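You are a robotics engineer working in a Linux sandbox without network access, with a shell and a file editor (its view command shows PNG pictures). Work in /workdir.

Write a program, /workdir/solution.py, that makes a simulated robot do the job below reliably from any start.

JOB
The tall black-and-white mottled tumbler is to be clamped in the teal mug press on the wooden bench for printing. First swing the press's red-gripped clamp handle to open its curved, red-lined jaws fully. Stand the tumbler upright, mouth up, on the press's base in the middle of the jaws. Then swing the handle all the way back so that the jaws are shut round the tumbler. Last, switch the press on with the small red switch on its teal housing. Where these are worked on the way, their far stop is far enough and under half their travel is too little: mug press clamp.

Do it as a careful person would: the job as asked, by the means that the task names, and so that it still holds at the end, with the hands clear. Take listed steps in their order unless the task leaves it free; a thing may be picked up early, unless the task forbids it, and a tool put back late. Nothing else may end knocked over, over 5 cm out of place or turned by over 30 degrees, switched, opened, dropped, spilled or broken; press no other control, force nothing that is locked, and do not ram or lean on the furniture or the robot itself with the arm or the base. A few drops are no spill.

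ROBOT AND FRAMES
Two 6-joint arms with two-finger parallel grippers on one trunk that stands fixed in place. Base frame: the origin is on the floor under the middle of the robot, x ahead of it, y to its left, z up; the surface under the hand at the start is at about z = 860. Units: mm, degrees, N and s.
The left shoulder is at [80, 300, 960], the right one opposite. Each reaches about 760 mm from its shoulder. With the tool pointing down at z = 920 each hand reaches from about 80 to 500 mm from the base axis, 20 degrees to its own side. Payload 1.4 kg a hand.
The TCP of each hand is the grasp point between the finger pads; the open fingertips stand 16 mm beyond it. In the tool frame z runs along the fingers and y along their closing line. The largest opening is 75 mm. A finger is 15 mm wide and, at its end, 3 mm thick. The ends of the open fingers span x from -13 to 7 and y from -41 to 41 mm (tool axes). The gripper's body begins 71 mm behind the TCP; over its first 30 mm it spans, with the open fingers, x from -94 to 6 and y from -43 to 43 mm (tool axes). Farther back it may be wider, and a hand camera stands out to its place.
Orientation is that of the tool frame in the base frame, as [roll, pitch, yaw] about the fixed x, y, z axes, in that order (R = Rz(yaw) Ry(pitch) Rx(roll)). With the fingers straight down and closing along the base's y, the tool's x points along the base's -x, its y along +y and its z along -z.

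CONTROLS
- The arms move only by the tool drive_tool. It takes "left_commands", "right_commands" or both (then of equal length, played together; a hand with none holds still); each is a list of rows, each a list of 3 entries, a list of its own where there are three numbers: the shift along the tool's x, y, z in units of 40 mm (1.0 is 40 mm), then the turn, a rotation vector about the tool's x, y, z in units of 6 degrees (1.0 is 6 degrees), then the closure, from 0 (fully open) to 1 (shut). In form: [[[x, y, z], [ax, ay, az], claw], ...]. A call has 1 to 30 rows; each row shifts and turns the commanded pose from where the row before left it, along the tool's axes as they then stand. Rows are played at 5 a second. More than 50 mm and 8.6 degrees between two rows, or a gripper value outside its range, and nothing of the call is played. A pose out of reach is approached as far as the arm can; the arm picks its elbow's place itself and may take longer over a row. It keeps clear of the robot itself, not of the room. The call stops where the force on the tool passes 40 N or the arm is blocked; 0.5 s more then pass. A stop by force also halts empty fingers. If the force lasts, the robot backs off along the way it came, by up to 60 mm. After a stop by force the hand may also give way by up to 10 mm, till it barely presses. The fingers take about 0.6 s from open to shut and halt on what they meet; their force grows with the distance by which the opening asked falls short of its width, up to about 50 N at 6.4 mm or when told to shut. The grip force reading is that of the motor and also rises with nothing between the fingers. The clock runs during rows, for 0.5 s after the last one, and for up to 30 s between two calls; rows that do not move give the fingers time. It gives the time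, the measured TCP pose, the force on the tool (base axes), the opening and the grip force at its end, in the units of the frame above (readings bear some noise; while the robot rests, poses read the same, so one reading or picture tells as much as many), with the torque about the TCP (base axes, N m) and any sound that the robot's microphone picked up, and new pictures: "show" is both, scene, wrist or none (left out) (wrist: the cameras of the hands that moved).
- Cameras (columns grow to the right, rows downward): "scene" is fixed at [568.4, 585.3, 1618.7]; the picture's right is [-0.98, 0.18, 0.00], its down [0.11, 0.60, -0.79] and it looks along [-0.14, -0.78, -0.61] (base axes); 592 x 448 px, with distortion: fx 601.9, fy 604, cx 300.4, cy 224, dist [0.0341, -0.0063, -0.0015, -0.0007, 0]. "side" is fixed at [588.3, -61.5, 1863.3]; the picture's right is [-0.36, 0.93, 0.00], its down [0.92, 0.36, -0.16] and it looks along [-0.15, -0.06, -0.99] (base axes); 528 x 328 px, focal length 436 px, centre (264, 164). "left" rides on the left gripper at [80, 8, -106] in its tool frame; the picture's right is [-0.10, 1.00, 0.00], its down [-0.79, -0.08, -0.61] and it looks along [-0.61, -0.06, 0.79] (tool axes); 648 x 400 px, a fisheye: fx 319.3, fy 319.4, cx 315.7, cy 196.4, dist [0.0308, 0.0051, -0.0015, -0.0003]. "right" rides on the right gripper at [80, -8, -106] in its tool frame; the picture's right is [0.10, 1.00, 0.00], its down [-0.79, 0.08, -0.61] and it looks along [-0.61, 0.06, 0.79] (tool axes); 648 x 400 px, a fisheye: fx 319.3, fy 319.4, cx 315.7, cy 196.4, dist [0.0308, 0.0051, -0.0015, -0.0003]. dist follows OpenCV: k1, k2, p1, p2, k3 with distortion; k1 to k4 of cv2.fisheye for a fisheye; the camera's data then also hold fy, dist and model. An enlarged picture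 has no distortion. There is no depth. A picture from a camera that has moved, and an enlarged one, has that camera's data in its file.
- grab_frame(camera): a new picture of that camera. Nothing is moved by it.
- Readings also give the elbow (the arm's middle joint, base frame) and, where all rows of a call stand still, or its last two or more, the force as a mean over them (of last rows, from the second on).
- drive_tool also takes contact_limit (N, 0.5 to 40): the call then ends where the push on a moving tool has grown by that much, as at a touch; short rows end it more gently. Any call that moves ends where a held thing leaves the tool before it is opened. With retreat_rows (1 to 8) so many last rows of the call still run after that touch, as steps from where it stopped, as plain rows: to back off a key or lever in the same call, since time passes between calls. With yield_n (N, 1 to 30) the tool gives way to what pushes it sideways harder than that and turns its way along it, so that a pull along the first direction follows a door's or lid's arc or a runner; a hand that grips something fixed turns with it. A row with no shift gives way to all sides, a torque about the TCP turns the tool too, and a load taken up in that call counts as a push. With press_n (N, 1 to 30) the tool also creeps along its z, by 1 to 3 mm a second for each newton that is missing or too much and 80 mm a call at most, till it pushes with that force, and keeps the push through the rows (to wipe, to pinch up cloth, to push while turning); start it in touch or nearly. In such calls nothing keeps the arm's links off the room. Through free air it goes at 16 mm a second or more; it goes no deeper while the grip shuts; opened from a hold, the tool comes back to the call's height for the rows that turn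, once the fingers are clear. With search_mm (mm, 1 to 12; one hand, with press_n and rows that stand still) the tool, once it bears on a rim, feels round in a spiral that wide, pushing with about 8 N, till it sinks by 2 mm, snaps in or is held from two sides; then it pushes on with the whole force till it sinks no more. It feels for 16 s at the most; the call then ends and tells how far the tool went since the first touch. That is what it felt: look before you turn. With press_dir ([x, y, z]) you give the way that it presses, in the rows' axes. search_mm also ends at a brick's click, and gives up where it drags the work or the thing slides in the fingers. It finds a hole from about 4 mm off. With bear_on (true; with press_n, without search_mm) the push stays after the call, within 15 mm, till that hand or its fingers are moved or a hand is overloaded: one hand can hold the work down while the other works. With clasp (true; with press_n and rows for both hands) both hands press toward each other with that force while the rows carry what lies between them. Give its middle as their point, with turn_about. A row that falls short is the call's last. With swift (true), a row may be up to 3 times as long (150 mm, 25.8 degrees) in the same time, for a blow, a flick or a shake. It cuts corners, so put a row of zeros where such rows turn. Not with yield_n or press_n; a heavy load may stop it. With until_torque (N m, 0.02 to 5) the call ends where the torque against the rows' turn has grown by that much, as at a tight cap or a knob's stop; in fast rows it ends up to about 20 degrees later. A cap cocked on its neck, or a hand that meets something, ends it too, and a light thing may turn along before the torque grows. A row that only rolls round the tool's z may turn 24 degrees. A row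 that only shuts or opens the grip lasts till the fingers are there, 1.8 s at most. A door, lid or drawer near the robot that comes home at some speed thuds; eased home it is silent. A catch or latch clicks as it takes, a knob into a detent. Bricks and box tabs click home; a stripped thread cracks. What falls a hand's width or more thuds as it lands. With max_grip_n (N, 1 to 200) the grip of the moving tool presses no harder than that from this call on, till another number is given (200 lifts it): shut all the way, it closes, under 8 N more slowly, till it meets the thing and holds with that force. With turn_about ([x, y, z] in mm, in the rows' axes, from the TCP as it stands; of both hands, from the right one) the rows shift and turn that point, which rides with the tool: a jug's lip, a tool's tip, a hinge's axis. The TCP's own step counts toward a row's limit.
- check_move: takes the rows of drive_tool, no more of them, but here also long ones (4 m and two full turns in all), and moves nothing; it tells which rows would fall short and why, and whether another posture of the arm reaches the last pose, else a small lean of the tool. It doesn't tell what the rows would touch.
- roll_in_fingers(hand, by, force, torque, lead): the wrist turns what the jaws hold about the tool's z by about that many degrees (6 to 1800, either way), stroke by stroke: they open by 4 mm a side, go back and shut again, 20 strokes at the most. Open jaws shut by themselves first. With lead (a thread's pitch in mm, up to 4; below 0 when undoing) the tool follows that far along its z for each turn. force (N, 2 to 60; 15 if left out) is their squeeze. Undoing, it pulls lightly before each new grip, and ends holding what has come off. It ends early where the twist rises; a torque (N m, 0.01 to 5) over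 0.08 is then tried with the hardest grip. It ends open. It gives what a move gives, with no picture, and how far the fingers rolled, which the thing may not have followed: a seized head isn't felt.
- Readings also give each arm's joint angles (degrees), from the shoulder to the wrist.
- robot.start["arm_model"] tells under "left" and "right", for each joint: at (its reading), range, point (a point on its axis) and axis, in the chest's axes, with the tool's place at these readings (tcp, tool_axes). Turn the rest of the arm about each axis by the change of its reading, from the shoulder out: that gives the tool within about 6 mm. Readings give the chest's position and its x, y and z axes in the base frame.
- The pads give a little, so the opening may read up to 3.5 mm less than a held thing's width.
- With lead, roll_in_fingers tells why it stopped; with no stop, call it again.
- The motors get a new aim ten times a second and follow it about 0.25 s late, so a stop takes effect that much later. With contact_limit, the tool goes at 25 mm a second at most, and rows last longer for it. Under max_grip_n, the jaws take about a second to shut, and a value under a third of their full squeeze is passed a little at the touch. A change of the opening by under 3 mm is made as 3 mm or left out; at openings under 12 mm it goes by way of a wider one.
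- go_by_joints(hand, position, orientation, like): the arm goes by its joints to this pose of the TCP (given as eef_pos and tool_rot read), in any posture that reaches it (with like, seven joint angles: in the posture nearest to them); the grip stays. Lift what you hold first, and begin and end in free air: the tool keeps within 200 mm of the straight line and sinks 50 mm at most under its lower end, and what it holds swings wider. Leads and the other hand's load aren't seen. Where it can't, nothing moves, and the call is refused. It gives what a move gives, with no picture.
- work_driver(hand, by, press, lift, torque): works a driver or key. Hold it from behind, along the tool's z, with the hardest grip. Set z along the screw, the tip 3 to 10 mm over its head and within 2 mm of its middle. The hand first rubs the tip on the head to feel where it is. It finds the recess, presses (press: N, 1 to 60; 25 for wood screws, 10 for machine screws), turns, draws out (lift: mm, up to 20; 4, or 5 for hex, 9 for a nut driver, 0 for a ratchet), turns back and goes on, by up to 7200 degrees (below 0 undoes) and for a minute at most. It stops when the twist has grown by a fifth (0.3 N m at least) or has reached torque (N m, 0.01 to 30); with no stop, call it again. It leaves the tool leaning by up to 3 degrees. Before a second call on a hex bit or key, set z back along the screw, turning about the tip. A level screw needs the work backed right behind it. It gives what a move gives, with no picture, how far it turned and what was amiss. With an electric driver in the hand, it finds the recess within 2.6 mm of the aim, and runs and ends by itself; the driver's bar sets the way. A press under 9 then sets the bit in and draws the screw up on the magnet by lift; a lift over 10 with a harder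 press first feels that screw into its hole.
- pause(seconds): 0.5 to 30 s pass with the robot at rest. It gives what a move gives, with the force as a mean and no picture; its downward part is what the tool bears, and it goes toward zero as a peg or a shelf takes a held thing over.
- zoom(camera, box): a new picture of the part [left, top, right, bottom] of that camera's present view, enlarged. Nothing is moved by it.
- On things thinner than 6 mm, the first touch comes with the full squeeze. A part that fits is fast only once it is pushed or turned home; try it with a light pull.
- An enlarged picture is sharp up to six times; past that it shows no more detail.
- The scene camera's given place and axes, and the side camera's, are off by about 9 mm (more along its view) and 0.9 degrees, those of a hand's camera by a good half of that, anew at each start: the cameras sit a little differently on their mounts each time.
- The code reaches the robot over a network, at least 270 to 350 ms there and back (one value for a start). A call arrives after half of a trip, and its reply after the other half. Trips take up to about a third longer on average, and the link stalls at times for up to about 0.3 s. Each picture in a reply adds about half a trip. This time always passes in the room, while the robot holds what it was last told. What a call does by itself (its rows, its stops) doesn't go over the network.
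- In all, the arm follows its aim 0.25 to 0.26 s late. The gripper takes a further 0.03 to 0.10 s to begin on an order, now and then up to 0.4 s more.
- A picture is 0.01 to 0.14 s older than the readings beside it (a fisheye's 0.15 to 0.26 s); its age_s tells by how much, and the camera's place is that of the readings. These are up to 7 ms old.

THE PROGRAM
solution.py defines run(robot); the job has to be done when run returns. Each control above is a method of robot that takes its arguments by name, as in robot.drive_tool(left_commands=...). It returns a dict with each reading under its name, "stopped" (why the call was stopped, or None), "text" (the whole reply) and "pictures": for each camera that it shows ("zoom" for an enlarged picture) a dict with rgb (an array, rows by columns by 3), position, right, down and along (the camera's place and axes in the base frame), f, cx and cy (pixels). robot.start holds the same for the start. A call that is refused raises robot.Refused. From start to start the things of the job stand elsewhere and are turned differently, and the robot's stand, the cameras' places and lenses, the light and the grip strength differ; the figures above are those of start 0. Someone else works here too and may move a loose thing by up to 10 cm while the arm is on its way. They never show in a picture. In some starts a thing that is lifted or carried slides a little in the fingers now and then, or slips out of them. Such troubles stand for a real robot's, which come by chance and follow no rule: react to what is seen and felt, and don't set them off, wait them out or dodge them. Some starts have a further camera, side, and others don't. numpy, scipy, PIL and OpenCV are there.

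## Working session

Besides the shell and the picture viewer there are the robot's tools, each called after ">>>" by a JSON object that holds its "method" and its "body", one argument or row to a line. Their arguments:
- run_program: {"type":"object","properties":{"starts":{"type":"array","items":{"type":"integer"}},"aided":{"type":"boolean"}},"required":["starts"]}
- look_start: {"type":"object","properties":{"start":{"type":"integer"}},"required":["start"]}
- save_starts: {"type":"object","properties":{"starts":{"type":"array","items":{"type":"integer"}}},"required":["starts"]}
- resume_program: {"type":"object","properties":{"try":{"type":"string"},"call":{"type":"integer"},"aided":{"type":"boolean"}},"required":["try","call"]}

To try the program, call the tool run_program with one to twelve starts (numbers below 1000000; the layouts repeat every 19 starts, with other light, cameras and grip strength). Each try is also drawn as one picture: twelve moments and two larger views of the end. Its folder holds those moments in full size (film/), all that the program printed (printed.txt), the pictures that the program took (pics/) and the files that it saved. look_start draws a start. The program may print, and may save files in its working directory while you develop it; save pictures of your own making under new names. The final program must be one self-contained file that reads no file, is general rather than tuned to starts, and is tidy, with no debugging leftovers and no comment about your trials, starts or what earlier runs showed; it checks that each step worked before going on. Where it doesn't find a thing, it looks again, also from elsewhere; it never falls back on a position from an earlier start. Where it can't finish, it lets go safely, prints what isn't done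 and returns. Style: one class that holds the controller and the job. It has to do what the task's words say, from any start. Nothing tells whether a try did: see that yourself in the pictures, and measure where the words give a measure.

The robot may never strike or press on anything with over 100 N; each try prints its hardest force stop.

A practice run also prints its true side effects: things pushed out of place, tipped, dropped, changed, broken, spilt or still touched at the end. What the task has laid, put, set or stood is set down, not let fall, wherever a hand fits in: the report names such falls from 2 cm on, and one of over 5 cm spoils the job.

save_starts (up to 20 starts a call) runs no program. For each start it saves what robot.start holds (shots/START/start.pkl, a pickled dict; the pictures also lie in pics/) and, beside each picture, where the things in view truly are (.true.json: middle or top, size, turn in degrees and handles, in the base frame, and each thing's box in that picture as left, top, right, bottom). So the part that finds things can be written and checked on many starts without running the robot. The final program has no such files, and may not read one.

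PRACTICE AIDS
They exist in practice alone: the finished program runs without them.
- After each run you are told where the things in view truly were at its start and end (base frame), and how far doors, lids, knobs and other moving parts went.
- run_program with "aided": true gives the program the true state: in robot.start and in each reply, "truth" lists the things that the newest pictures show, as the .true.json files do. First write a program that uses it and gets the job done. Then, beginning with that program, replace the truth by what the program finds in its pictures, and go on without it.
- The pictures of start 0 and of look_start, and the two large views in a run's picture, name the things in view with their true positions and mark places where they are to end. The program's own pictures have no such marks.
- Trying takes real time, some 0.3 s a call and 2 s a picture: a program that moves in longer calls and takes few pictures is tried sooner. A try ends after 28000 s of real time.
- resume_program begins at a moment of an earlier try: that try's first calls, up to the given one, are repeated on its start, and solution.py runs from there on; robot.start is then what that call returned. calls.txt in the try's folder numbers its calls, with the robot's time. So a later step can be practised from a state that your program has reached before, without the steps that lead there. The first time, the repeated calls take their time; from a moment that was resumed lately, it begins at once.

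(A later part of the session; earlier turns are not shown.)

```bash
cd /workdir && cat runs/008_start12/trace.txt | cut -c1-220 | tail -150
```

```text
115.8 open_clam/strain/_d 4 [542.1 -96.3 964.7  55.4  29.4] lead [ 2.3  1.6 -0.2 -1.6 -2.8  0. ] F [-2.4 -7.4  3.8] o 19.6 
117.8 open_clam/strain/_d 3 [542.7 -93.2 964.7  55.5  29.1] lead [ 4.1  2.4 -0.4 -3.7 -3.9  0.1] F [ -9.9 -14.5   5.2] o 19.6 
119.8 open_clam/strain/_d 3 [542.2 -91.2 964.2  55.5  29.2] lead [ 5.3  3.5 -0.2 -2.9 -5.4  0.6] F [ -9.9 -18.3   7.4] o 19.6 
121.6 open_clam/strain/_d 2 [542.4 -90.1 963.7  55.3  29.4] lead [ 6.   4.   0.2 -3.3 -6.2  0.7] F [-10.8 -20.9   9. ] o 19.6 
123.2 open_clam/strain/_d 1 [542.6 -89.  963.6  55.2  29.5] lead [ 6.3  4.5  0.3 -3.6 -6.7  0.9] F [-12.2 -21.7  10.9] o 19.6 
125.0 open_clam/strain/_d 2 [542.9 -87.6 963.5  55.1  29.5] lead [ 6.8  4.6  0.1 -3.9 -8.   0.9] F [-10.5 -23.6  11.7] o 19.6 
126.8 open_clam/strain/_d 2 [556.1 -64.8 964.6  55.1  25.8] lead [ 5.3  2.2  0.4  1.3 -8.6 -1.8] F [ -2.8 -17.    6.7] o 19.6 
128.0 open_clam/_d 0 [558.8 -61.1 965.   55.1  24.8] lead [ 5.1  1.7  0.4  3.  -8.5 -2.5] F [  3.3 -11.4   2.9] o 19.6 
       43sc[p:+0.81/180] 44ri[p:+0.89/81] P [ 639.3 -152.3    0.6   12.6    0. ] cup [385.4  18.3 859.9] [-0.1 -0.1] inhand [ -0.7 190.9 -37.8] H [ 0.4 -0.  -2.8  0.3  2.2 -2.4]  TRUE cup [389.0, 14.0] tilt 0 foot 860.0 
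133.6 open_clam/swing/_d 14 [626.8 -19.7 963.6  31.3  33. ] lead [ 0.6  2.7 -1.7 -3.4 -0.2  0.5] F [-11.4  -7.5   3. ] o 18.7 
135.2 open_clam/leave_han/relax/_d 1 [626.7 -21.2 964.8  31.3  32.9] lead [ 0.1  0.3 -0.3  0.1 -0.   0.1] F [7.3 3.  2.2] o 18.7 
137.7 open_clam/leave_han/grip/_d 0 [626.5 -21.  963.8  31.3  33. ] lead [ 0.1  0.2 -0.4  0.1 -0.   0.1] F [4.5 1.8 1.5] o 49.6 
139.9 open_clam/leave_han/_d 5 [574.2 -52.9 995.2  31.5  33.7] lead [-0.  -0.4 -0.6  0.8  0.  -0.1] F [5.9 3.3 1.2] o 49.6 
       45si[p:+0.87/306] 46sc[p:+0.83/234] 47ri[p:+0.79/166] P [ 640.  -154.2    0.5   40.1    0. ] cup [386.3  17.3 859.9] [-0.1 -0.1] inhand [ 85.4 152.6 -89. ] H [-3.5  5.9 -1.5  0.3  2.  -1. ]  TRUE cup [389.0, 14.0]
144.9 stand_cup/pick_cup/grip/_d 0 [569.9 -47.6 995.   32.2  34.2] lead [-0.  -0.4 -0.5  0.4  0.  -0.1] F [ 1.   0.8 -0.6] o 74.6 
      route 14 gap 43 38 38 top 1035 [314.8 -52.2 974.9  44.2  15. ]
148.6 stand_cup/pick_cup/travel/_d 6 [ 455.  -108.5 1028.4   46.    31.5] lead [-0.4 -0.1  0.  -0.3 -0.5 -0.2] F [3.9 1.8 1.6] o 74.6 
       48sc[p:+0.82/234 c:+0.85/48] 49ri[p:+0.75/202 c:+0.78/72] P [ 639.9 -154.     0.4   40.1    0. ] cup [386.4  17.5 859.9] [-0.1 -0.1] inhand [ 22.7 139.4  65. ] H [-2.3  2.8 -0.7  0.3  2.1 -1.2]  TRUE cup [389.0, 1
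      route 8 gap 46 38 38 top 1022 [314.9 -52.  974.9  44.2  15. ]
153.5 stand_cup/pick_cup/travel/_d 8 [314.5 -52.  974.7  44.6  14.6] lead [-0.1  0.7  0.2 -0.6  0.2  0.3] F [ 0.7 -0.6  2.6] o 74.6 
       50sc[p:+0.85/234 c:+0.74/116] 51ri[p:+0.76/194 c:+0.82/77] P [ 639.9 -153.8    0.4   40.1    0. ] cup [386.7  18.  859.9] [-0.1 -0.1] inhand [-25.7   0.6  98.4] H [-1.9  0.7 -0.6  0.7  1.9 -1.3]  TRUE cup [389.0, 
156.1 stand_cup/pick_cup/close_in_/servo/_d 2 [322.9 -44.  975.3  44.2  14.9] lead [ 0.1  0.5 -0.5 -0.5  0.2  0.1] F [-2.1 -2.9 -1. ] o 74.6 
       52ri[p:+0.74/193 c:+0.85/73] P [ 639.9 -153.8    0.4   40.1    0. ] cup [387.1  17.8 859.9] [-0.1 -0.2] inhand [-22.7  -0.5  86.6] H [-2.2  0.4 -0.6  0.7  2.  -1.2]  TRUE cup [389.0, 14.0] tilt 0 foot 860.0 press 
158.7 stand_cup/pick_cup/close_in_/servo/_d 5 [356.9 -10.3 972.4  44.4  15.1] lead [ 0.   0.6 -1.  -0.2  0.2 -0.2] F [-2.2 -3.5  0.1] o 74.6 
       53ri[p:+0.71/141 c:+0.85/55] P [ 640.  -154.     0.4   40.2    0. ] cup [387.4  18.  859.9] [-0.1 -0.2] inhand [-13.6  -1.7  39.7] H [-2.8  0.6 -0.7  0.6  2.2 -1.2]  TRUE cup [389.0, 14.0] tilt 0 foot 860.0 press 
160.6 stand_cup/pick_cup/close_in_/servo/_d 1 [358.6  -9.3 973.6  44.3  15.4] lead [-0.2  0.5 -0.7  0.1 -0.1 -0.1] F [-2.6 -2.5 -0.2] o 74.6 
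       54ri[p:+0.70/140 c:+0.92/53] P [ 640.  -154.     0.4   40.2    0. ] cup [387.8  17.9 859.9] [-0.1 -0.2] inhand [-11.8  -1.6  38.2] H [-3.3  0.9 -0.7  0.6  2.1 -1. ]  TRUE cup [389.0, 14.0] tilt 0 foot 860.0 press 
163.2 stand_cup/pick_cup/close_in_/servo/_d 5 [389.5  16.5 977.5  44.   14.6] lead [ 0.2  0.8 -0.8 -0.2  0.3  0.1] F [-3.7 -2.7 -0.5] o 74.6 
       55ri[p:+0.76/104 c:+0.96/25] P [ 640.1 -154.4    0.3   40.2    0. ] cup [388.   17.6 859.9] [-0.1 -0.2] inhand [ 2.4  0.4 -0.1] H [-3.9  2.1 -1.   0.6  2.2 -0.8]  TRUE cup [389.0, 14.0] tilt 0 foot 860.0 press [64
164.6 stand_cup/pick_cup/close_in_/relax/_d 1 [388.6  17.7 977.5  44.2  14.7] lead [-0.   0.1 -0.  -0.1 -0.   0. ] F [ 0.5  2.  -0.4] o 74.6 
167.0 stand_cup/pick_cup/close_in_/grip/_d 0 [388.7  17.6 977.4  44.3  14.7] lead [ 0.1  0.1 -0.  -0.1  0.2  0. ] F [1.2 1.6 0.4] o 64.9 
168.6 stand_cup/seat_cup/carry/servo/_d 2 [390.1  18.3 996.9  44.4  14.1] lead [ 0.1 -1.  -1.5 -2.2  0.3  0. ] F [ 0.3  0.1 -5.5] o 64.9 
       56sc[p:+0.85/234 c:+0.83/75] 57ri[p:+0.87/86 c:+0.96/25] P [ 640.1 -154.4    0.3   40.2    0. ] cup [388.3  17.8 879.4] [-0.2 -0.6] inhand [ 2.4  0.6 -0.7] H [-4.3  1.8 -1.4  0.5  2.6 -0.9]  TRUE cup [390.0, 14.0]
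      route 17 gap 70 38 38 top 990 [ 495.1 -150.1  990.    19.    15. ]
175.3 stand_cup/seat_cup/carry/_d 17 [ 497.5 -148.2  998.1   19.3   14. ] lead [-0.2  0.1 -1.3 -3.1 -0.2  0.2] F [-4.6 -0.6 -2.2] o 64.9 
       58sc[p:+0.82/234 c:+0.84/79] 59ri[p:+0.66/102 c:+0.88/25] P [ 640.1 -155.3    0.1   40.2    0. ] cup [ 497.2 -145.   880.6] [-1.2 -1.5] inhand [ 1.4  0.1 -0. ] H [-4.1  4.7 -2.4  1.8  1.6 -0.9]  TRUE cup [498.0, -
177.8 stand_cup/seat_cup/servo/_d 2 [ 505.6 -147.  1009.9   18.9   14.4] lead [-0.2 -1.2 -1.4 -2.4  0.2 -0.3] F [-0.5  0.6 -6.2] o 64.9 
       60sc[p:+0.83/234 c:+0.87/77] 61ri[p:+0.71/112 c:+0.96/25] P [ 640.  -155.4    0.1   40.2    0. ] cup [ 505.2 -147.4  894.2] [ 0.1 -0.5] inhand [ 0.6 -0.6 -1.1] H [-3.4  5.1 -2.7  1.9  1.5 -1.3]  TRUE cup [505.0, -
182.4 stand_cup/seat_cup/servo/_d 12 [ 625.2 -147.3 1013.2   15.4   14. ] lead [-0.1  0.2 -1.6 -2.5  0.4 -0.1] F [-6.6 -1.1 -3.1] o 64.9 
       62sc[p:+0.71/144 c:+0.86/63] 63ri[p:-0.46/98 c:+0.56/25] P [ 639.9 -155.4    0.1   40.2    0. ] cup [ 625.2 -148.   897.3] [-2.7 -0.2] inhand [ 0.9 -0.  -1.5] H [-2.   4.3 -2.8  2.1 -0.2 -1.1]  TRUE cup [625.0, -1
184.9 stand_cup/seat_cup/servo/_d 2 [ 626.  -146.4 1010.7   15.3   14.6] lead [ 0.1  0.2 -1.8 -1.9  0.5  0.2] F [-5.  -1.6 -3.1] o 64.9 
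       64sc[p:+0.73/143 c:+0.89/62] 65ri[p:+0.55/91 c:-0.32/25] 66si[p:+0.85/234 c:+0.97/35] 67sc[p:+0.73/143 c:+0.87/62] 68ri[p:+0.51/97 c:+0.56/25] P [ 639.9 -155.5    0.1   40.2    0. ] cup [ 625.1 -145.7  893. ] [-0.
189.9 stand_cup/seat_cup/servo/_d 3 [ 643.4 -161.  1011.8   13.1   15.1] lead [-0.2 -0.2 -1.4 -1.9  0.1 -0. ] F [-6.7 -0.9 -3.4] o 64.9 
       69sc[p:+0.77/152 c:+0.88/49] 70ri[p:+0.60/104 c:-0.44/25] 71si[p:+0.84/230 c:+0.91/34 c:+0.86/35] 72sc[p:+0.76/152 c:+0.88/49 c:+0.90/49] 73ri[p:+0.60/102 c:-0.48/23 c:+0.52/25] P [ 640.  -155.7    0.    40.1    0
195.2 stand_cup/seat_cup/set_down/_d 5 [ 642.9 -161.1 1000.2   13.2   15.3] lead [-0.2  0.2 -0.5 -3.  -0.2  0.3] F [0.3 0.9 0.8] o 64.9 
196.6 stand_cup/seat_cup/set_down/relax/_d 1 [ 642.8 -160.6  999.8   13.2   15.4] lead [-0.1 -0.   0.1 -0.1 -0.1  0. ] F [2.7 0.9 0.1] o 64.9 
199.0 stand_cup/seat_cup/set_down/grip/_d 0 [ 642.9 -161.   999.8   13.2   15.4] lead [-0.  -0.   0.1 -0.1 -0.   0. ] F [ 0.6  0.5 -0.7] o 75.0 
       74ri[p:+0.58/104 c:?0.00/0] P [ 640.  -155.8    0.    40.1    0. ] cup [ 642.4 -160.3  882. ] [0. 0.] inhand [3.1 0.3 0.2] H [-1.2  6.3 -2.1  1.9  0.5 -1.1]  TRUE cup [643.0, -162.0] tilt 0 foot 882.0 press [640.0
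201.4 stand_cup/seat_cup/set_down/_d 6 [ 608.3 -168.9  994.    12.9   16.4] lead [ 0.  -0.6  0.2 -0.5  0.  -0. ] F [ 6.1  1.7 -0.4] o 75.0 
203.4 tand_cup/seat_cup/set_down/back_off/_d 4 [ 543.1 -183.8  990.7   13.    17. ] lead [-0.1 -0.2 -0.  -0.4 -0.1 -0.1] F [4.5 1.4 0.5] o 75.0 
       75sc[p:+0.80/171 c:+0.84/89] 76ri[p:+0.75/215 c:+0.84/74] 77si[p:+0.70/325 c:+0.93/116] 78sc[p:+0.77/164 c:+0.85/89] 79ri[p:+0.76/229 c:+0.84/77] P [ 640.  -156.1    0.    40.1    0. ] cup [ 642.9 -159.   881.9] [
209.1 shut_clam/take_hand/grip/_d 0 [ 541.6 -184.   990.7   12.2   17.6] lead [-0.2 -0.1 -0.  -0.6 -0.1 -0. ] F [ 2.7  0.8 -0.5] o 50.0 
      route 8 gap 43 25 25 top 999 [566.7 -50.4 999.   30.   30. ]
213.1 shut_clam/take_hand/travel/_d 8 [565.  -50.7 993.5  30.4  31.3] lead [-0.4  0.7 -0.3  0.1 -0.4 -0.1] F [-6.1 -1.5 -1.8] o 50.0 
       80sc[p:+0.81/164 c:+0.84/87] 81ri[p:+0.69/116 c:+0.81/32] P [ 640.2 -156.1    0.    40.1    0. ] cup [ 643.1 -159.1  881.9] [-0. -0.] inhand [  -8.3 -133.4   10.2] H [-3.   4.4 -2.1  0.8  0.9 -1.3]  TRUE cup [643.
216.0 shut_clam/take_hand/servo/_d 4 [592.1 -35.6 976.7  30.4  30.8] lead [ 0.   0.8 -0.5 -0.5  0.1  0.5] F [-6.3 -2.8 -1.5] o 50.0 
       82ri[p:+0.62/120 c:?0.00/0] P [ 640.1 -156.1    0.    40.1    0. ] cup [ 643.1 -159.   881.9] [-0. -0.] inhand [  -7.9 -132.   -26.5] H [-2.6  4.2 -2.4  0.8  1.  -1.3]  TRUE cup [643.0, -162.0] tilt 0 foot 882.0 p
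217.9 shut_clam/take_hand/servo/_d 1 [592.3 -34.2 977.5  30.1  30.6] lead [ 0.  -0.6  0.4 -0.6  0.4  0.1] F [3.3 1.  0.4] o 50.0 
       83ri[p:+0.58/120 c:?0.00/0] P [ 640.1 -156.     0.    40.1    0. ] cup [ 643.1 -158.9  881.9] [-0. -0.] inhand [  -8.3 -132.7  -26.5] H [-2.4  3.7 -2.8  0.7  1.  -1.3]  TRUE cup [643.0, -162.0] tilt 0 foot 882.0 p
220.3 shut_clam/take_hand/servo/_d 4 [617.4 -21.  959.1  30.   31.1] lead [ 0.   0.7 -0.4  0.2  0.3 -0.1] F [-7.6 -4.  -1.8] o 50.0 
       84ri[p:+0.64/114 c:?0.00/0] P [ 640.1 -155.9    0.    40.1    0. ] cup [ 643.1 -158.9  881.9] [-0. -0.] inhand [  -9.2 -131.6  -59.9] H [-2.1  3.1 -2.7  0.9  1.3 -1.4]  TRUE cup [643.0, -162.0] tilt 0 foot 882.0 p
222.1 shut_clam/take_hand/servo/_d 1 [617.8 -20.1 956.2  29.9  30.7] lead [-0.1 -0.8 -0.4 -0.1  0.1 -0.3] F [ 5.1  2.1 -0.6] o 50.0 
       85ri[p:+0.67/111 c:?0.00/0] P [ 640.1 -156.     0.    40.1    0. ] cup [ 643.1 -158.9  881.9] [-0. -0.] inhand [ -11.7 -132.9  -62. ] H [-2.2  3.2 -3.2  1.   1.4 -1.3]  TRUE cup [643.0, -162.0] tilt 0 foot 882.0 p
223.8 shut_clam/take_hand/servo/_d 1 [617.1 -20.4 958.7  29.9  30.6] lead [-0.1 -0.6 -1.2  0.8 -0.1 -0.4] F [-0.  -0.6 -2.8] o 50.0 
       86ri[p:+0.64/113 c:?0.00/0] P [ 640.1 -156.     0.    40.1    0. ] cup [ 643.1 -158.9  881.9] [-0. -0.] inhand [  -9.8 -132.9  -60. ] H [-2.3  3.3 -3.4  1.   1.5 -1.3]  TRUE cup [643.0, -162.0] tilt 0 foot 882.0 p
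225.2 shut_clam/take_hand/relax/_d 1 [616.9 -20.4 957.2  29.9  30.8] lead [ 0.  -0.1 -0.1  0.1  0.  -0. ] F [1.8 0.2 0.5] o 50.0 
227.6 shut_clam/take_hand/grip/_d 0 [617.3 -21.5 956.9  29.7  30.8] lead [ 0.  -0.  -0.3  0.2 -0.3 -0. ] F [-1.4 -0.7 -0.2] o 19.6 
232.8 shut_clam/swing/_d 20 [ 541.7 -105.7  957.6   30.5   29.9] lead [-0.9 -2.1  0.2  0.8 -0.4 -0.5] F [10.5  7.  -2.9] o 19.6  heard: click
234.5 shut_clam/leave_han/relax/_d 1 [ 542.  -104.9  956.7   30.5   29.7] lead [-0.1 -0.1 -0.2  0.5 -0.  -0.1] F [-1.4 -0.2  0.1] o 19.6 
236.9 shut_clam/leave_han/grip/_d 0 [ 542.  -104.9  956.7   30.5   29.7] lead [-0.1 -0.1 -0.2  0.5 -0.  -0.1] F [ 0.9  0.7 -0.5] o 50.5 
239.1 shut_clam/leave_han/_d 5 [ 490.  -135.1  995.7   30.3   29.3] lead [-0.4 -0.3  0.2  0.6 -0.4 -0.6] F [4.1 2.2 0.4] o 50.5 
       87si[p:+0.72/301] 88sc[p:+0.79/196] 89ri[p:+0.70/188] P [ 640.  -156.3    0.1    0.1    0. ] cup [ 643.2 -159.   881.9] [-0. -0.] inhand [-59.3 -97.8 106.5] H [-2.9  3.2 -2.2  1.2  1.  -1.6]  TRUE cup [641.0, -165
244.3 switch_on/grip/_d 0 [ 486.9 -135.2  993.5   30.    29.4] lead [-0.4 -0.2 -0.2  0.3 -0.4 -0.2] F [3.1 1.4 0.4] o 35.5 
      route 9 gap 50 47 48 top 988 [ 488.8 -284.6  944.6    0.1   42. ]
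248.7 switch_on/travel/_d 9 [ 489.9 -284.6  944.5    0.8   42.1] lead [-0.1  0.5 -0.5  0.4  0.6  0.6] F [-4.4  0.  -1.6] o 35.5 
       90sc[p:+0.79/196 c:+0.78/88] 91ri[p:+0.79/241 c:+0.91/34] P [ 639.7 -156.6    0.1    0.2    0. ] cup [ 641.4 -162.2  881.9] [-0. -0.] inhand [-138.1  119.7   79.3] H [-1.4  4.8 -0.4  1.2  0.1 -1.9]  TRUE cup [641.
251.9 switch_on/servo/_d 5 [ 532.1 -286.6  927.7    0.3   41.6] lead [ 0.   0.6 -0.4 -0.2  0.2  0. ] F [-7.1  0.6 -0.9] o 35.5 
       92ri[p:+0.74/230 c:+0.93/28] P [ 639.8 -156.8    0.1    0.2    0. ] cup [ 641.5 -162.3  881.9] [-0. -0.] inhand [-125.9  122.6   35. ] H [-1.5  5.6 -1.3  1.1  0.3 -2. ]  TRUE cup [641.0, -165.0] tilt 0 foot 882.0 
253.8 switch_on/servo/_d 1 [ 531.8 -285.7  926.9    0.3   41.6] lead [ 0.1 -0.8  0.2  0.   0.2  0.4] F [ 5.9  0.5 -0.2] o 35.5 
       93ri[p:+0.77/228 c:+0.93/28] P [ 639.7 -156.7    0.1    0.2    0. ] cup [ 641.4 -162.2  882. ] [-0. -0.] inhand [-124.9  123.5   35.5] H [-1.1  5.2 -1.1  1.1  0.3 -2.1]  TRUE cup [641.0, -165.0] tilt 0 foot 882.0 
255.7 switch_on/servo/_d 1 [ 527.1 -285.2  925.5   -0.    42.5] lead [ 0.  -0.5  0.1 -0.   0.2  0.2] F [ 2.1 -0.1 -1.1] o 35.5 
       94ri[p:+0.73/229 c:+0.93/28] P [ 639.7 -156.7    0.1    0.2    0. ] cup [ 641.5 -162.2  882. ] [-0. -0.] inhand [-129.2  124.    36.2] H [-0.9  4.6 -0.8  1.2  0.3 -2.3]  TRUE cup [641.0, -165.0] tilt 0 foot 882.0 
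258.0 switch_on/servo/_d 3 [ 550.2 -285.   912.1   -0.    42.3] lead [ 0.   0.7 -1.1  0.2  0.  -0.3] F [-5.5 -0.2 -0.1] o 35.5 
       95ri[p:+0.67/221 c:?0.00/0] P [ 639.7 -156.7    0.1    0.2    0. ] cup [ 641.5 -162.2  882. ] [-0.  -0.1] inhand [-123.8  123.2   10.3] H [-0.8  4.4 -0.7  1.1  0.4 -2.3]  TRUE cup [641.0, -165.0] tilt 0 foot 882.0
259.9 switch_on/servo/_d 1 [ 551.4 -285.7  914.4    0.2   42.2] lead [ 0.1 -0.5 -0.9 -0.1  0.2  0.1] F [ 2.4  0.2 -1.6] o 35.5 
       96ri[p:+0.74/224 c:?0.00/0] P [ 639.7 -156.7    0.1    0.1    0. ] cup [ 641.5 -162.2  882. ] [-0.  -0.1] inhand [-122.7  122.5   10.9] H [-0.8  4.7 -1.1  1.   0.5 -2.3]  TRUE cup [641.0, -165.0] tilt 0 foot 882.0
261.4 switch_on/relax/_d 1 [ 551.2 -285.6  913.6    0.2   42.4] lead [ 0.  -0.   0.  -0.1  0.   0. ] F [ 1.4  0.9 -0.9] o 35.5 
264.6 switch_on/grip/_d 0 [ 551.2 -285.5  913.6    0.3   42.3] lead [ 0.   0.  -0.1  0.1  0.1  0. ] F [ 0.4  0.1 -0.1] o 13.9 
266.4 switch_on/strain/_d 2 [ 551.5 -285.8  914.2    0.2   42.2] lead [ 0.  -0.6 -0.5 -1.4 -0.  -0.1] F [ 1.3  0.3 -0.9] o 13.9 
268.6 switch_on/strain/_d 4 [ 552.  -285.6  915.     0.4   42.1] lead [ 0.1 -1.5 -1.4 -3.9 -0.1  0.1] F [ 0.6  0.5 -4.2] o 13.9 
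270.7 switch_on/strain/_d 3 [ 552.  -284.4  915.6    0.5   42. ] lead [ 0.1 -2.1 -2.3 -5.3 -0.3  0.1] F [-1.8 -0.1 -6.9] o 13.9 
272.3 switch_on/strain/_d 1 [ 552.2 -283.3  915.9    0.6   42. ] lead [ 0.1 -2.6 -2.5 -5.3 -0.2  0.2] F [ 0.6 -0.5 -8. ] o 13.9 
274.3 switch_on/strain/_d 3 [ 552.4 -284.1  916.4    0.6   42. ] lead [ 0.2 -3.3 -3.1 -7.1  0.2  0.2] F [ -4.2   0.  -11.7] o 13.9 
275.9 switch_on/strain/_d 1 [ 552.4 -284.1  916.7    0.6   42. ] lead [ 0.1 -3.8 -3.2 -6.1  0.   0.2] F [  1.1   0.2 -12.5] o 13.9 
278.1 switch_on/strain/_d 4 [ 552.8 -283.3  918.     0.7   41.9] lead [ 0.1 -4.9 -4.1 -9.2 -0.   0.2] F [  2.9  -0.2 -15.3] o 13.9 
279.9 switch_on/relax/_d 1 [ 551.2 -284.6  914.     0.5   42.6] lead [ 0.1 -0.3 -0.1 -0.3 -0.1 -0. ] F [-1.3  0.2 -1.6] o 13.9 
282.3 switch_on/grip/_d 0 [ 551.6 -284.6  914.5    0.6   42.5] lead [ 0.1 -0.3 -0.  -0.2 -0.   0.1] F [-2.2  0.1 -1.4] o 35.9 
284.7 switch_on/_d 6 [ 499.5 -285.5  942.7    0.3   41.4] lead [ 0.1 -0.6  0.3  0.6  0.2  0.5] F [ 4.2 -0.5  0.3] o 35.9 
       97ri[p:+0.80/208] P [ 639.7 -156.6    0.1    0.1    0. ] cup [ 641.5 -162.1  882. ] [-0.  -0.1] inhand [-134.6  124.7   71.5] H [-1.2  2.8 -0.8  1.2  0.2 -2.3]  TRUE cup [641.0, -165.0] tilt 0 foot 882.0 press [64
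287.4 switch_on/grip/_d 0 [ 499.  -287.   942.8    0.    41.2] lead [ 0.1 -0.6  0.3  0.6  0.2  0.5] F [ 3.4 -0.1 -0. ] o 35.9 
      route 3 gap 41 41 48 top 945 [ 488.4 -284.7  944.6    0.1   42. ]
290.3 switch_on/travel/_d 3 [ 489.8 -285.8  947.2    0.1   41.3] lead [ 0.3 -0.3 -0.1  0.9  0.4  0.4] F [ 4.4 -1.   0.3] o 35.9 
       98sc[p:+0.84/189 c:+0.84/88] 99ri[p:+0.85/224 c:+0.94/34] P [ 639.8 -156.6    0.1    0.2    0.4] cup [ 641.3 -162.4  882. ] [-0.  -0.1] inhand [-137.5  122.9   81.7] H [-1.3  2.8 -0.6  1.2  0.1 -2.3]  TRUE cup [64
293.4 switch_on/servo/_d 5 [ 528.7 -285.1  924.5    0.2   42.2] lead [ 0.1  0.6 -1.  -0.   0.3  0.3] F [-5.3 -0.1 -0.3] o 35.9 
       100ri[p:+0.80/229 c:+0.89/27] P [ 639.7 -156.7    0.1    0.2    0.1] cup [ 641.3 -162.4  882. ] [-0.  -0.1] inhand [-129.4  122.    34.3] H [-1.   3.1 -0.6  1.1  0.3 -2.3]  TRUE cup [641.0, -165.0] tilt 0 foot 882
295.7 switch_on/servo/_d 3 [ 551.5 -285.3  915.5    0.1   42.3] lead [ 0.   0.6 -0.6 -0.7  0.   0.2] F [-5.5 -0.  -0.5] o 35.9 
       101ri[p:+0.70/220 c:?0.00/0] P [ 639.8 -156.9    0.     0.1    0.1] cup [ 641.3 -162.7  882. ] [-0.  -0.1] inhand [-121.   120.9   11.4] H [-1.   4.6 -0.6  1.1  0.4 -2.3]  TRUE cup [641.0, -165.0] tilt 0 foot 882.
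297.2 switch_on/relax/_d 1 [ 551.9 -284.1  916.     0.1   42.2] lead [ 0.   0.1 -0.1  0.2  0.   0. ] F [ 0.4  0.1 -0.5] o 35.9 
300.4 switch_on/grip/_d 0 [ 552.  -285.3  915.9    0.3   42.2] lead [ 0.2  0.  -0.1  0.3  0.1  0.4] F [2.5 0.2 0.8] o 13.9 
302.4 switch_on/strain/_d 3 [ 552.  -285.7  916.3    0.2   42.1] lead [ 0.  -0.6 -0.6 -1.3 -0.1 -0. ] F [ 3.1  0.6 -1.2] o 13.9 
304.6 switch_on/strain/_d 4 [ 552.8 -284.6  917.4    0.4   41.9] lead [-0.  -1.5 -1.6 -4.7 -0.3  0. ] F [-0.5 -0.  -4.6] o 13.9 
306.4 switch_on/strain/_d 2 [ 552.9 -283.9  918.     0.5   41.9] lead [ 0.1 -2.  -2.3 -5.4 -0.1  0.1] F [-5.  -0.4 -7.5] o 13.9 
308.2 switch_on/strain/_d 2 [ 552.6 -283.8  918.     0.5   41.9] lead [ 0.  -2.2 -2.2 -3.3 -0.   0.1] F [ 0.8 -0.4 -7.3] o 13.9 
310.2 switch_on/strain/_d 3 [ 553.1 -284.8  918.5    0.5   41.9] lead [ 0.1 -3.1 -2.6 -5.6  0.4  0.1] F [ -0.8   0.1 -10.5] o 13.9 
312.2 switch_on/strain/_d 3 [ 553.1 -285.3  919.3    0.4   41.8] lead [ 0.1 -3.9 -3.5 -6.9  0.3  0. ] F [  2.    0.7 -13.2] o 13.9 
314.9 switch_on/strain/_d 4 [ 551.8 -284.4  916.4    0.5   42.3] lead [0. 0. 0. 0. 0. 0.] F [  3.5   0.2 -15.6] o 13.9 stopped in row 7 (right hand): the arm was blocked; the commanded pose is now the measured one
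316.3 switch_on/relax/_d 1 [ 551.8 -284.4  916.3    0.5   42.3] lead [-0. -0. -0.  0.  0.  0.] F [ 1.2  0.1 -1.6] o 13.9 
318.9 switch_on/grip/_d 0 [ 551.9 -284.2  916.4    0.6   42.3] lead [-0.  -0.   0.  -0.  -0.1  0. ] F [-0.3 -0.2 -0.7] o 35.9 
321.3 switch_on/_d 6 [ 500.8 -285.1  947.7    0.2   40.7] lead [ 0.1 -0.1  0.5  0.7  0.2  0.5] F [ 4.6 -0.6  0.4] o 35.9 
       102ri[p:+0.80/227] P [ 639.8 -156.8   -0.     0.1    0. ] cup [ 641.3 -162.6  882. ] [-0.  -0.1] inhand [-129.3  124.4   74.4] H [-1.5  2.7 -0.8  1.2  0.2 -2.4]  TRUE cup [641.0, -165.0] tilt 0 foot 882.0 press [6
324.0 switch_on/grip/_d 0 [ 500.2 -286.5  947.3   -0.2   40.6] lead [ 0.1 -0.1  0.5  0.7  0.2  0.5] F [ 3.7 -0.7  0.1] o 35.9 
      route 3 gap 41 41 48 top 946 [ 488.3 -284.8  944.6   -0.    42. ]
326.9 switch_on/travel/_d 3 [ 491.8 -285.6  950.4   -0.2   40.9] lead [ 0.2 -0.3  0.5  0.7  0.2  0.2] F [ 4.2 -0.2 -0.1] o 35.9 
       103sc[p:+0.84/188 c:+0.85/88] 104ri[p:+0.80/232 c:+0.97/36] P [ 639.8 -156.8   -0.     0.2    0.2] cup [ 641.3 -162.7  882. ] [-0.  -0.1] inhand [-132.8  123.5   82.5] H [-1.5  2.6 -0.6  1.1  0.2 -2.4]  TRUE cup [
330.0 switch_on/servo/_d 5 [ 532.5 -286.3  929.8   -0.2   41. ] lead [ 0.1  0.7 -0.5  0.2 -0.  -0.1] F [-5.5 -0.4 -0.3] o 35.9 
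       105ri[p:+0.77/228 c:+0.96/27] P [ 639.8 -157.1   -0.1    0.1    0.2] cup [ 641.4 -163.   882. ] [-0.  -0.1] inhand [-122.   121.2   37.5] H [-1.3  4.7 -0.6  1.2  0.2 -2.3]  TRUE cup [641.0, -165.0] tilt 0 foot 882
331.9 switch_on/servo/_d 1 [ 531.3 -285.2  928.4    0.1   41.7] lead [ 0.1  0.6  0.7  0.1 -0.   0.2] F [1.5 0.6 1.4] o 35.9 
       106ri[p:+0.77/229 c:+0.93/27] P [ 639.8 -157.2   -0.1    0.1    0.2] cup [ 641.4 -163.   882. ] [-0.  -0.1] inhand [-124.8  121.3   36.3] H [-1.1  5.1 -0.5  1.2  0.3 -2.2]  TRUE cup [641.0, -165.0] tilt 0 foot 882
333.8 switch_on/servo/_d 1 [ 529.5 -285.1  926.3    0.1   41.8] lead [ 0.1 -0.6  0.5  0.1  0.   0.5] F [ 4.7  0.5 -0.9] o 35.9 
       107ri[p:+0.79/228 c:+0.93/27] P [ 639.8 -157.2   -0.1    0.1    0.2] cup [ 641.4 -162.8  882. ] [-0.  -0.1] inhand [-128.3  121.8   35.6] H [-1.1  5.1 -1.   1.1  0.3 -2.2]  TRUE cup [641.0, -165.0] tilt 0 foot 882
336.0 switch_on/servo/_d 3 [ 553.4 -284.1  918.5   -0.    41.8] lead [-0.1  0.7  0.1 -0.5 -0.1  0.2] F [-6.2 -0.2 -0.5] o 35.9 
       108ri[p:+0.79/219 c:?0.00/0] P [ 639.7 -157.2   -0.1    0.1    0.2] cup [ 641.4 -162.9  882. ] [-0.  -0.1] inhand [-116.5  121.5   12.8] H [-0.8  5.  -0.7  1.1  0.4 -2.3]  TRUE cup [641.0, -165.0] tilt 0 foot 882.
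337.9 switch_on/servo/_d 1 [ 553.8 -284.3  919.    -0.1   41.7] lead [-0.1 -0.1  1.2 -0.8 -0.  -0.1] F [3.1 0.7 1.1] o 35.9 
       109ri[p:+0.78/215 c:+0.96/25] P [ 639.7 -157.2   -0.1    0.1    0.2] cup [ 641.3 -162.9  882. ] [-0.  -0.1] inhand [-116.2  121.6   13.3] H [-0.7  5.1 -0.8  1.1  0.5 -2.3]  TRUE cup [641.0, -165.0] tilt 0 foot 882
339.8 switch_on/servo/_d 1 [ 552.5 -285.   915.8   -0.2   41.8] lead [-0.  -0.3  1.1 -0.5 -0.  -0.2] F [3.2 0.7 0.6] o 35.9 
       110ri[p:+0.78/220 c:?0.00/0] P [ 639.8 -157.2   -0.1    0.1    0.1] cup [ 641.3 -162.9  882. ] [-0.  -0.1] inhand [-119.6  122.2   11.8] H [-0.8  5.3 -0.9  1.1  0.5 -2.2]  TRUE cup [641.0, -165.0] tilt 0 foot 882.
341.3 switch_on/relax/_d 1 [ 552.9 -284.4  915.9   -0.1   41.8] lead [-0.1 -0.   0.   0.1 -0.1  0. ] F [-5.9 -0.3 -0.5] o 35.9 
344.8 switch_on/grip/_d 0 [ 553.5 -285.3  916.7    0.1   41.5] lead [ 0.1  0.  -0.1  0.5  0.2  0.3] F [ 0.4  0.5 -0.2] o 13.9 
346.8 switch_on/strain/_d 3 [ 553.9 -284.6  917.4    0.4   41.4] lead [-0.1 -0.7 -0.5 -1.5  0.1  0.1] F [ 2.1 -0.1 -1.3] o 13.9 
349.0 switch_on/strain/_d 4 [ 554.4 -284.6  918.3    0.3   41.3] lead [-0.  -1.5 -1.5 -4.3  0.1  0.1] F [-3.7  0.2 -4.8] o 13.9 
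350.6 switch_on/strain/_d 1 [ 554.3 -284.1  918.6    0.4   41.3] lead [ 0.  -1.9 -1.7 -3.2  0.   0.2] F [ 0.2 -0.2 -5.9] o 13.9 
352.6 switch_on/strain/_d 3 [ 554.3 -284.4  919.4    0.4   41.3] lead [ 0.1 -2.6 -2.2 -4.9  0.2  0.3] F [ 1.2  0.  -9.8] o 13.9 
354.4 switch_on/strain/_d 2 [ 554.5 -284.4  919.8    0.5   41.3] lead [ 0.  -3.  -2.6 -6.2  0.2  0.3] F [ -0.8   0.1 -11.1] o 13.9 
356.4 switch_on/strain/_d 3 [ 554.8 -283.7  920.3    0.5   41.2] lead [-0.  -3.7 -3.2 -7.3  0.1  0.2] F [  0.8   0.1 -12.3] o 13.9 
359.1 switch_on/strain/_d 4 [ 553.4 -284.2  917.2    0.5   41.8] lead [0. 0. 0. 0. 0. 0.] F [ -2.1   0.3 -16.2] o 13.9 stopped in row 7 (right hand): the arm was blocked; the commanded pose is now the measured one
360.5 switch_on/relax/_d 1 [ 553.4 -284.2  917.1    0.6   41.8] lead [-0. -0. -0.  0.  0.  0.] F [ 1.   0.1 -0.8] o 13.9 
362.9 switch_on/grip/_d 0 [ 553.5 -283.8  917.2    0.6   41.7] lead [-0.1 -0.   0.  -0.  -0.  -0. ] F [-0.7  0.1 -0.8] o 35.9 
365.5 switch_on/_d 7 [ 495.7 -285.6  938.    -0.    42. ] lead [ 0.1 -0.5  0.4  0.6  0.3  0.3] F [4.2 0.1 0. ] o 35.9 
       111ri[p:+0.79/203] P [ 639.8 -157.1   -0.1    0.1    0. ] cup [ 641.3 -162.8  882. ] [-0.  -0.1] inhand [-140.9  124.8   69.4] H [-1.2  3.5 -0.9  1.2  0.3 -2.2]  TRUE cup [641.0, -165.0] tilt 0 foot 882.0 press [6
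mount [-1.7  5.4  7.5  0.1  0.   0.3] dead [0.1 0.6 1.  0.1 0.3 0.3 0.1 0.6 0.1 0.5 0.  0.1]
```

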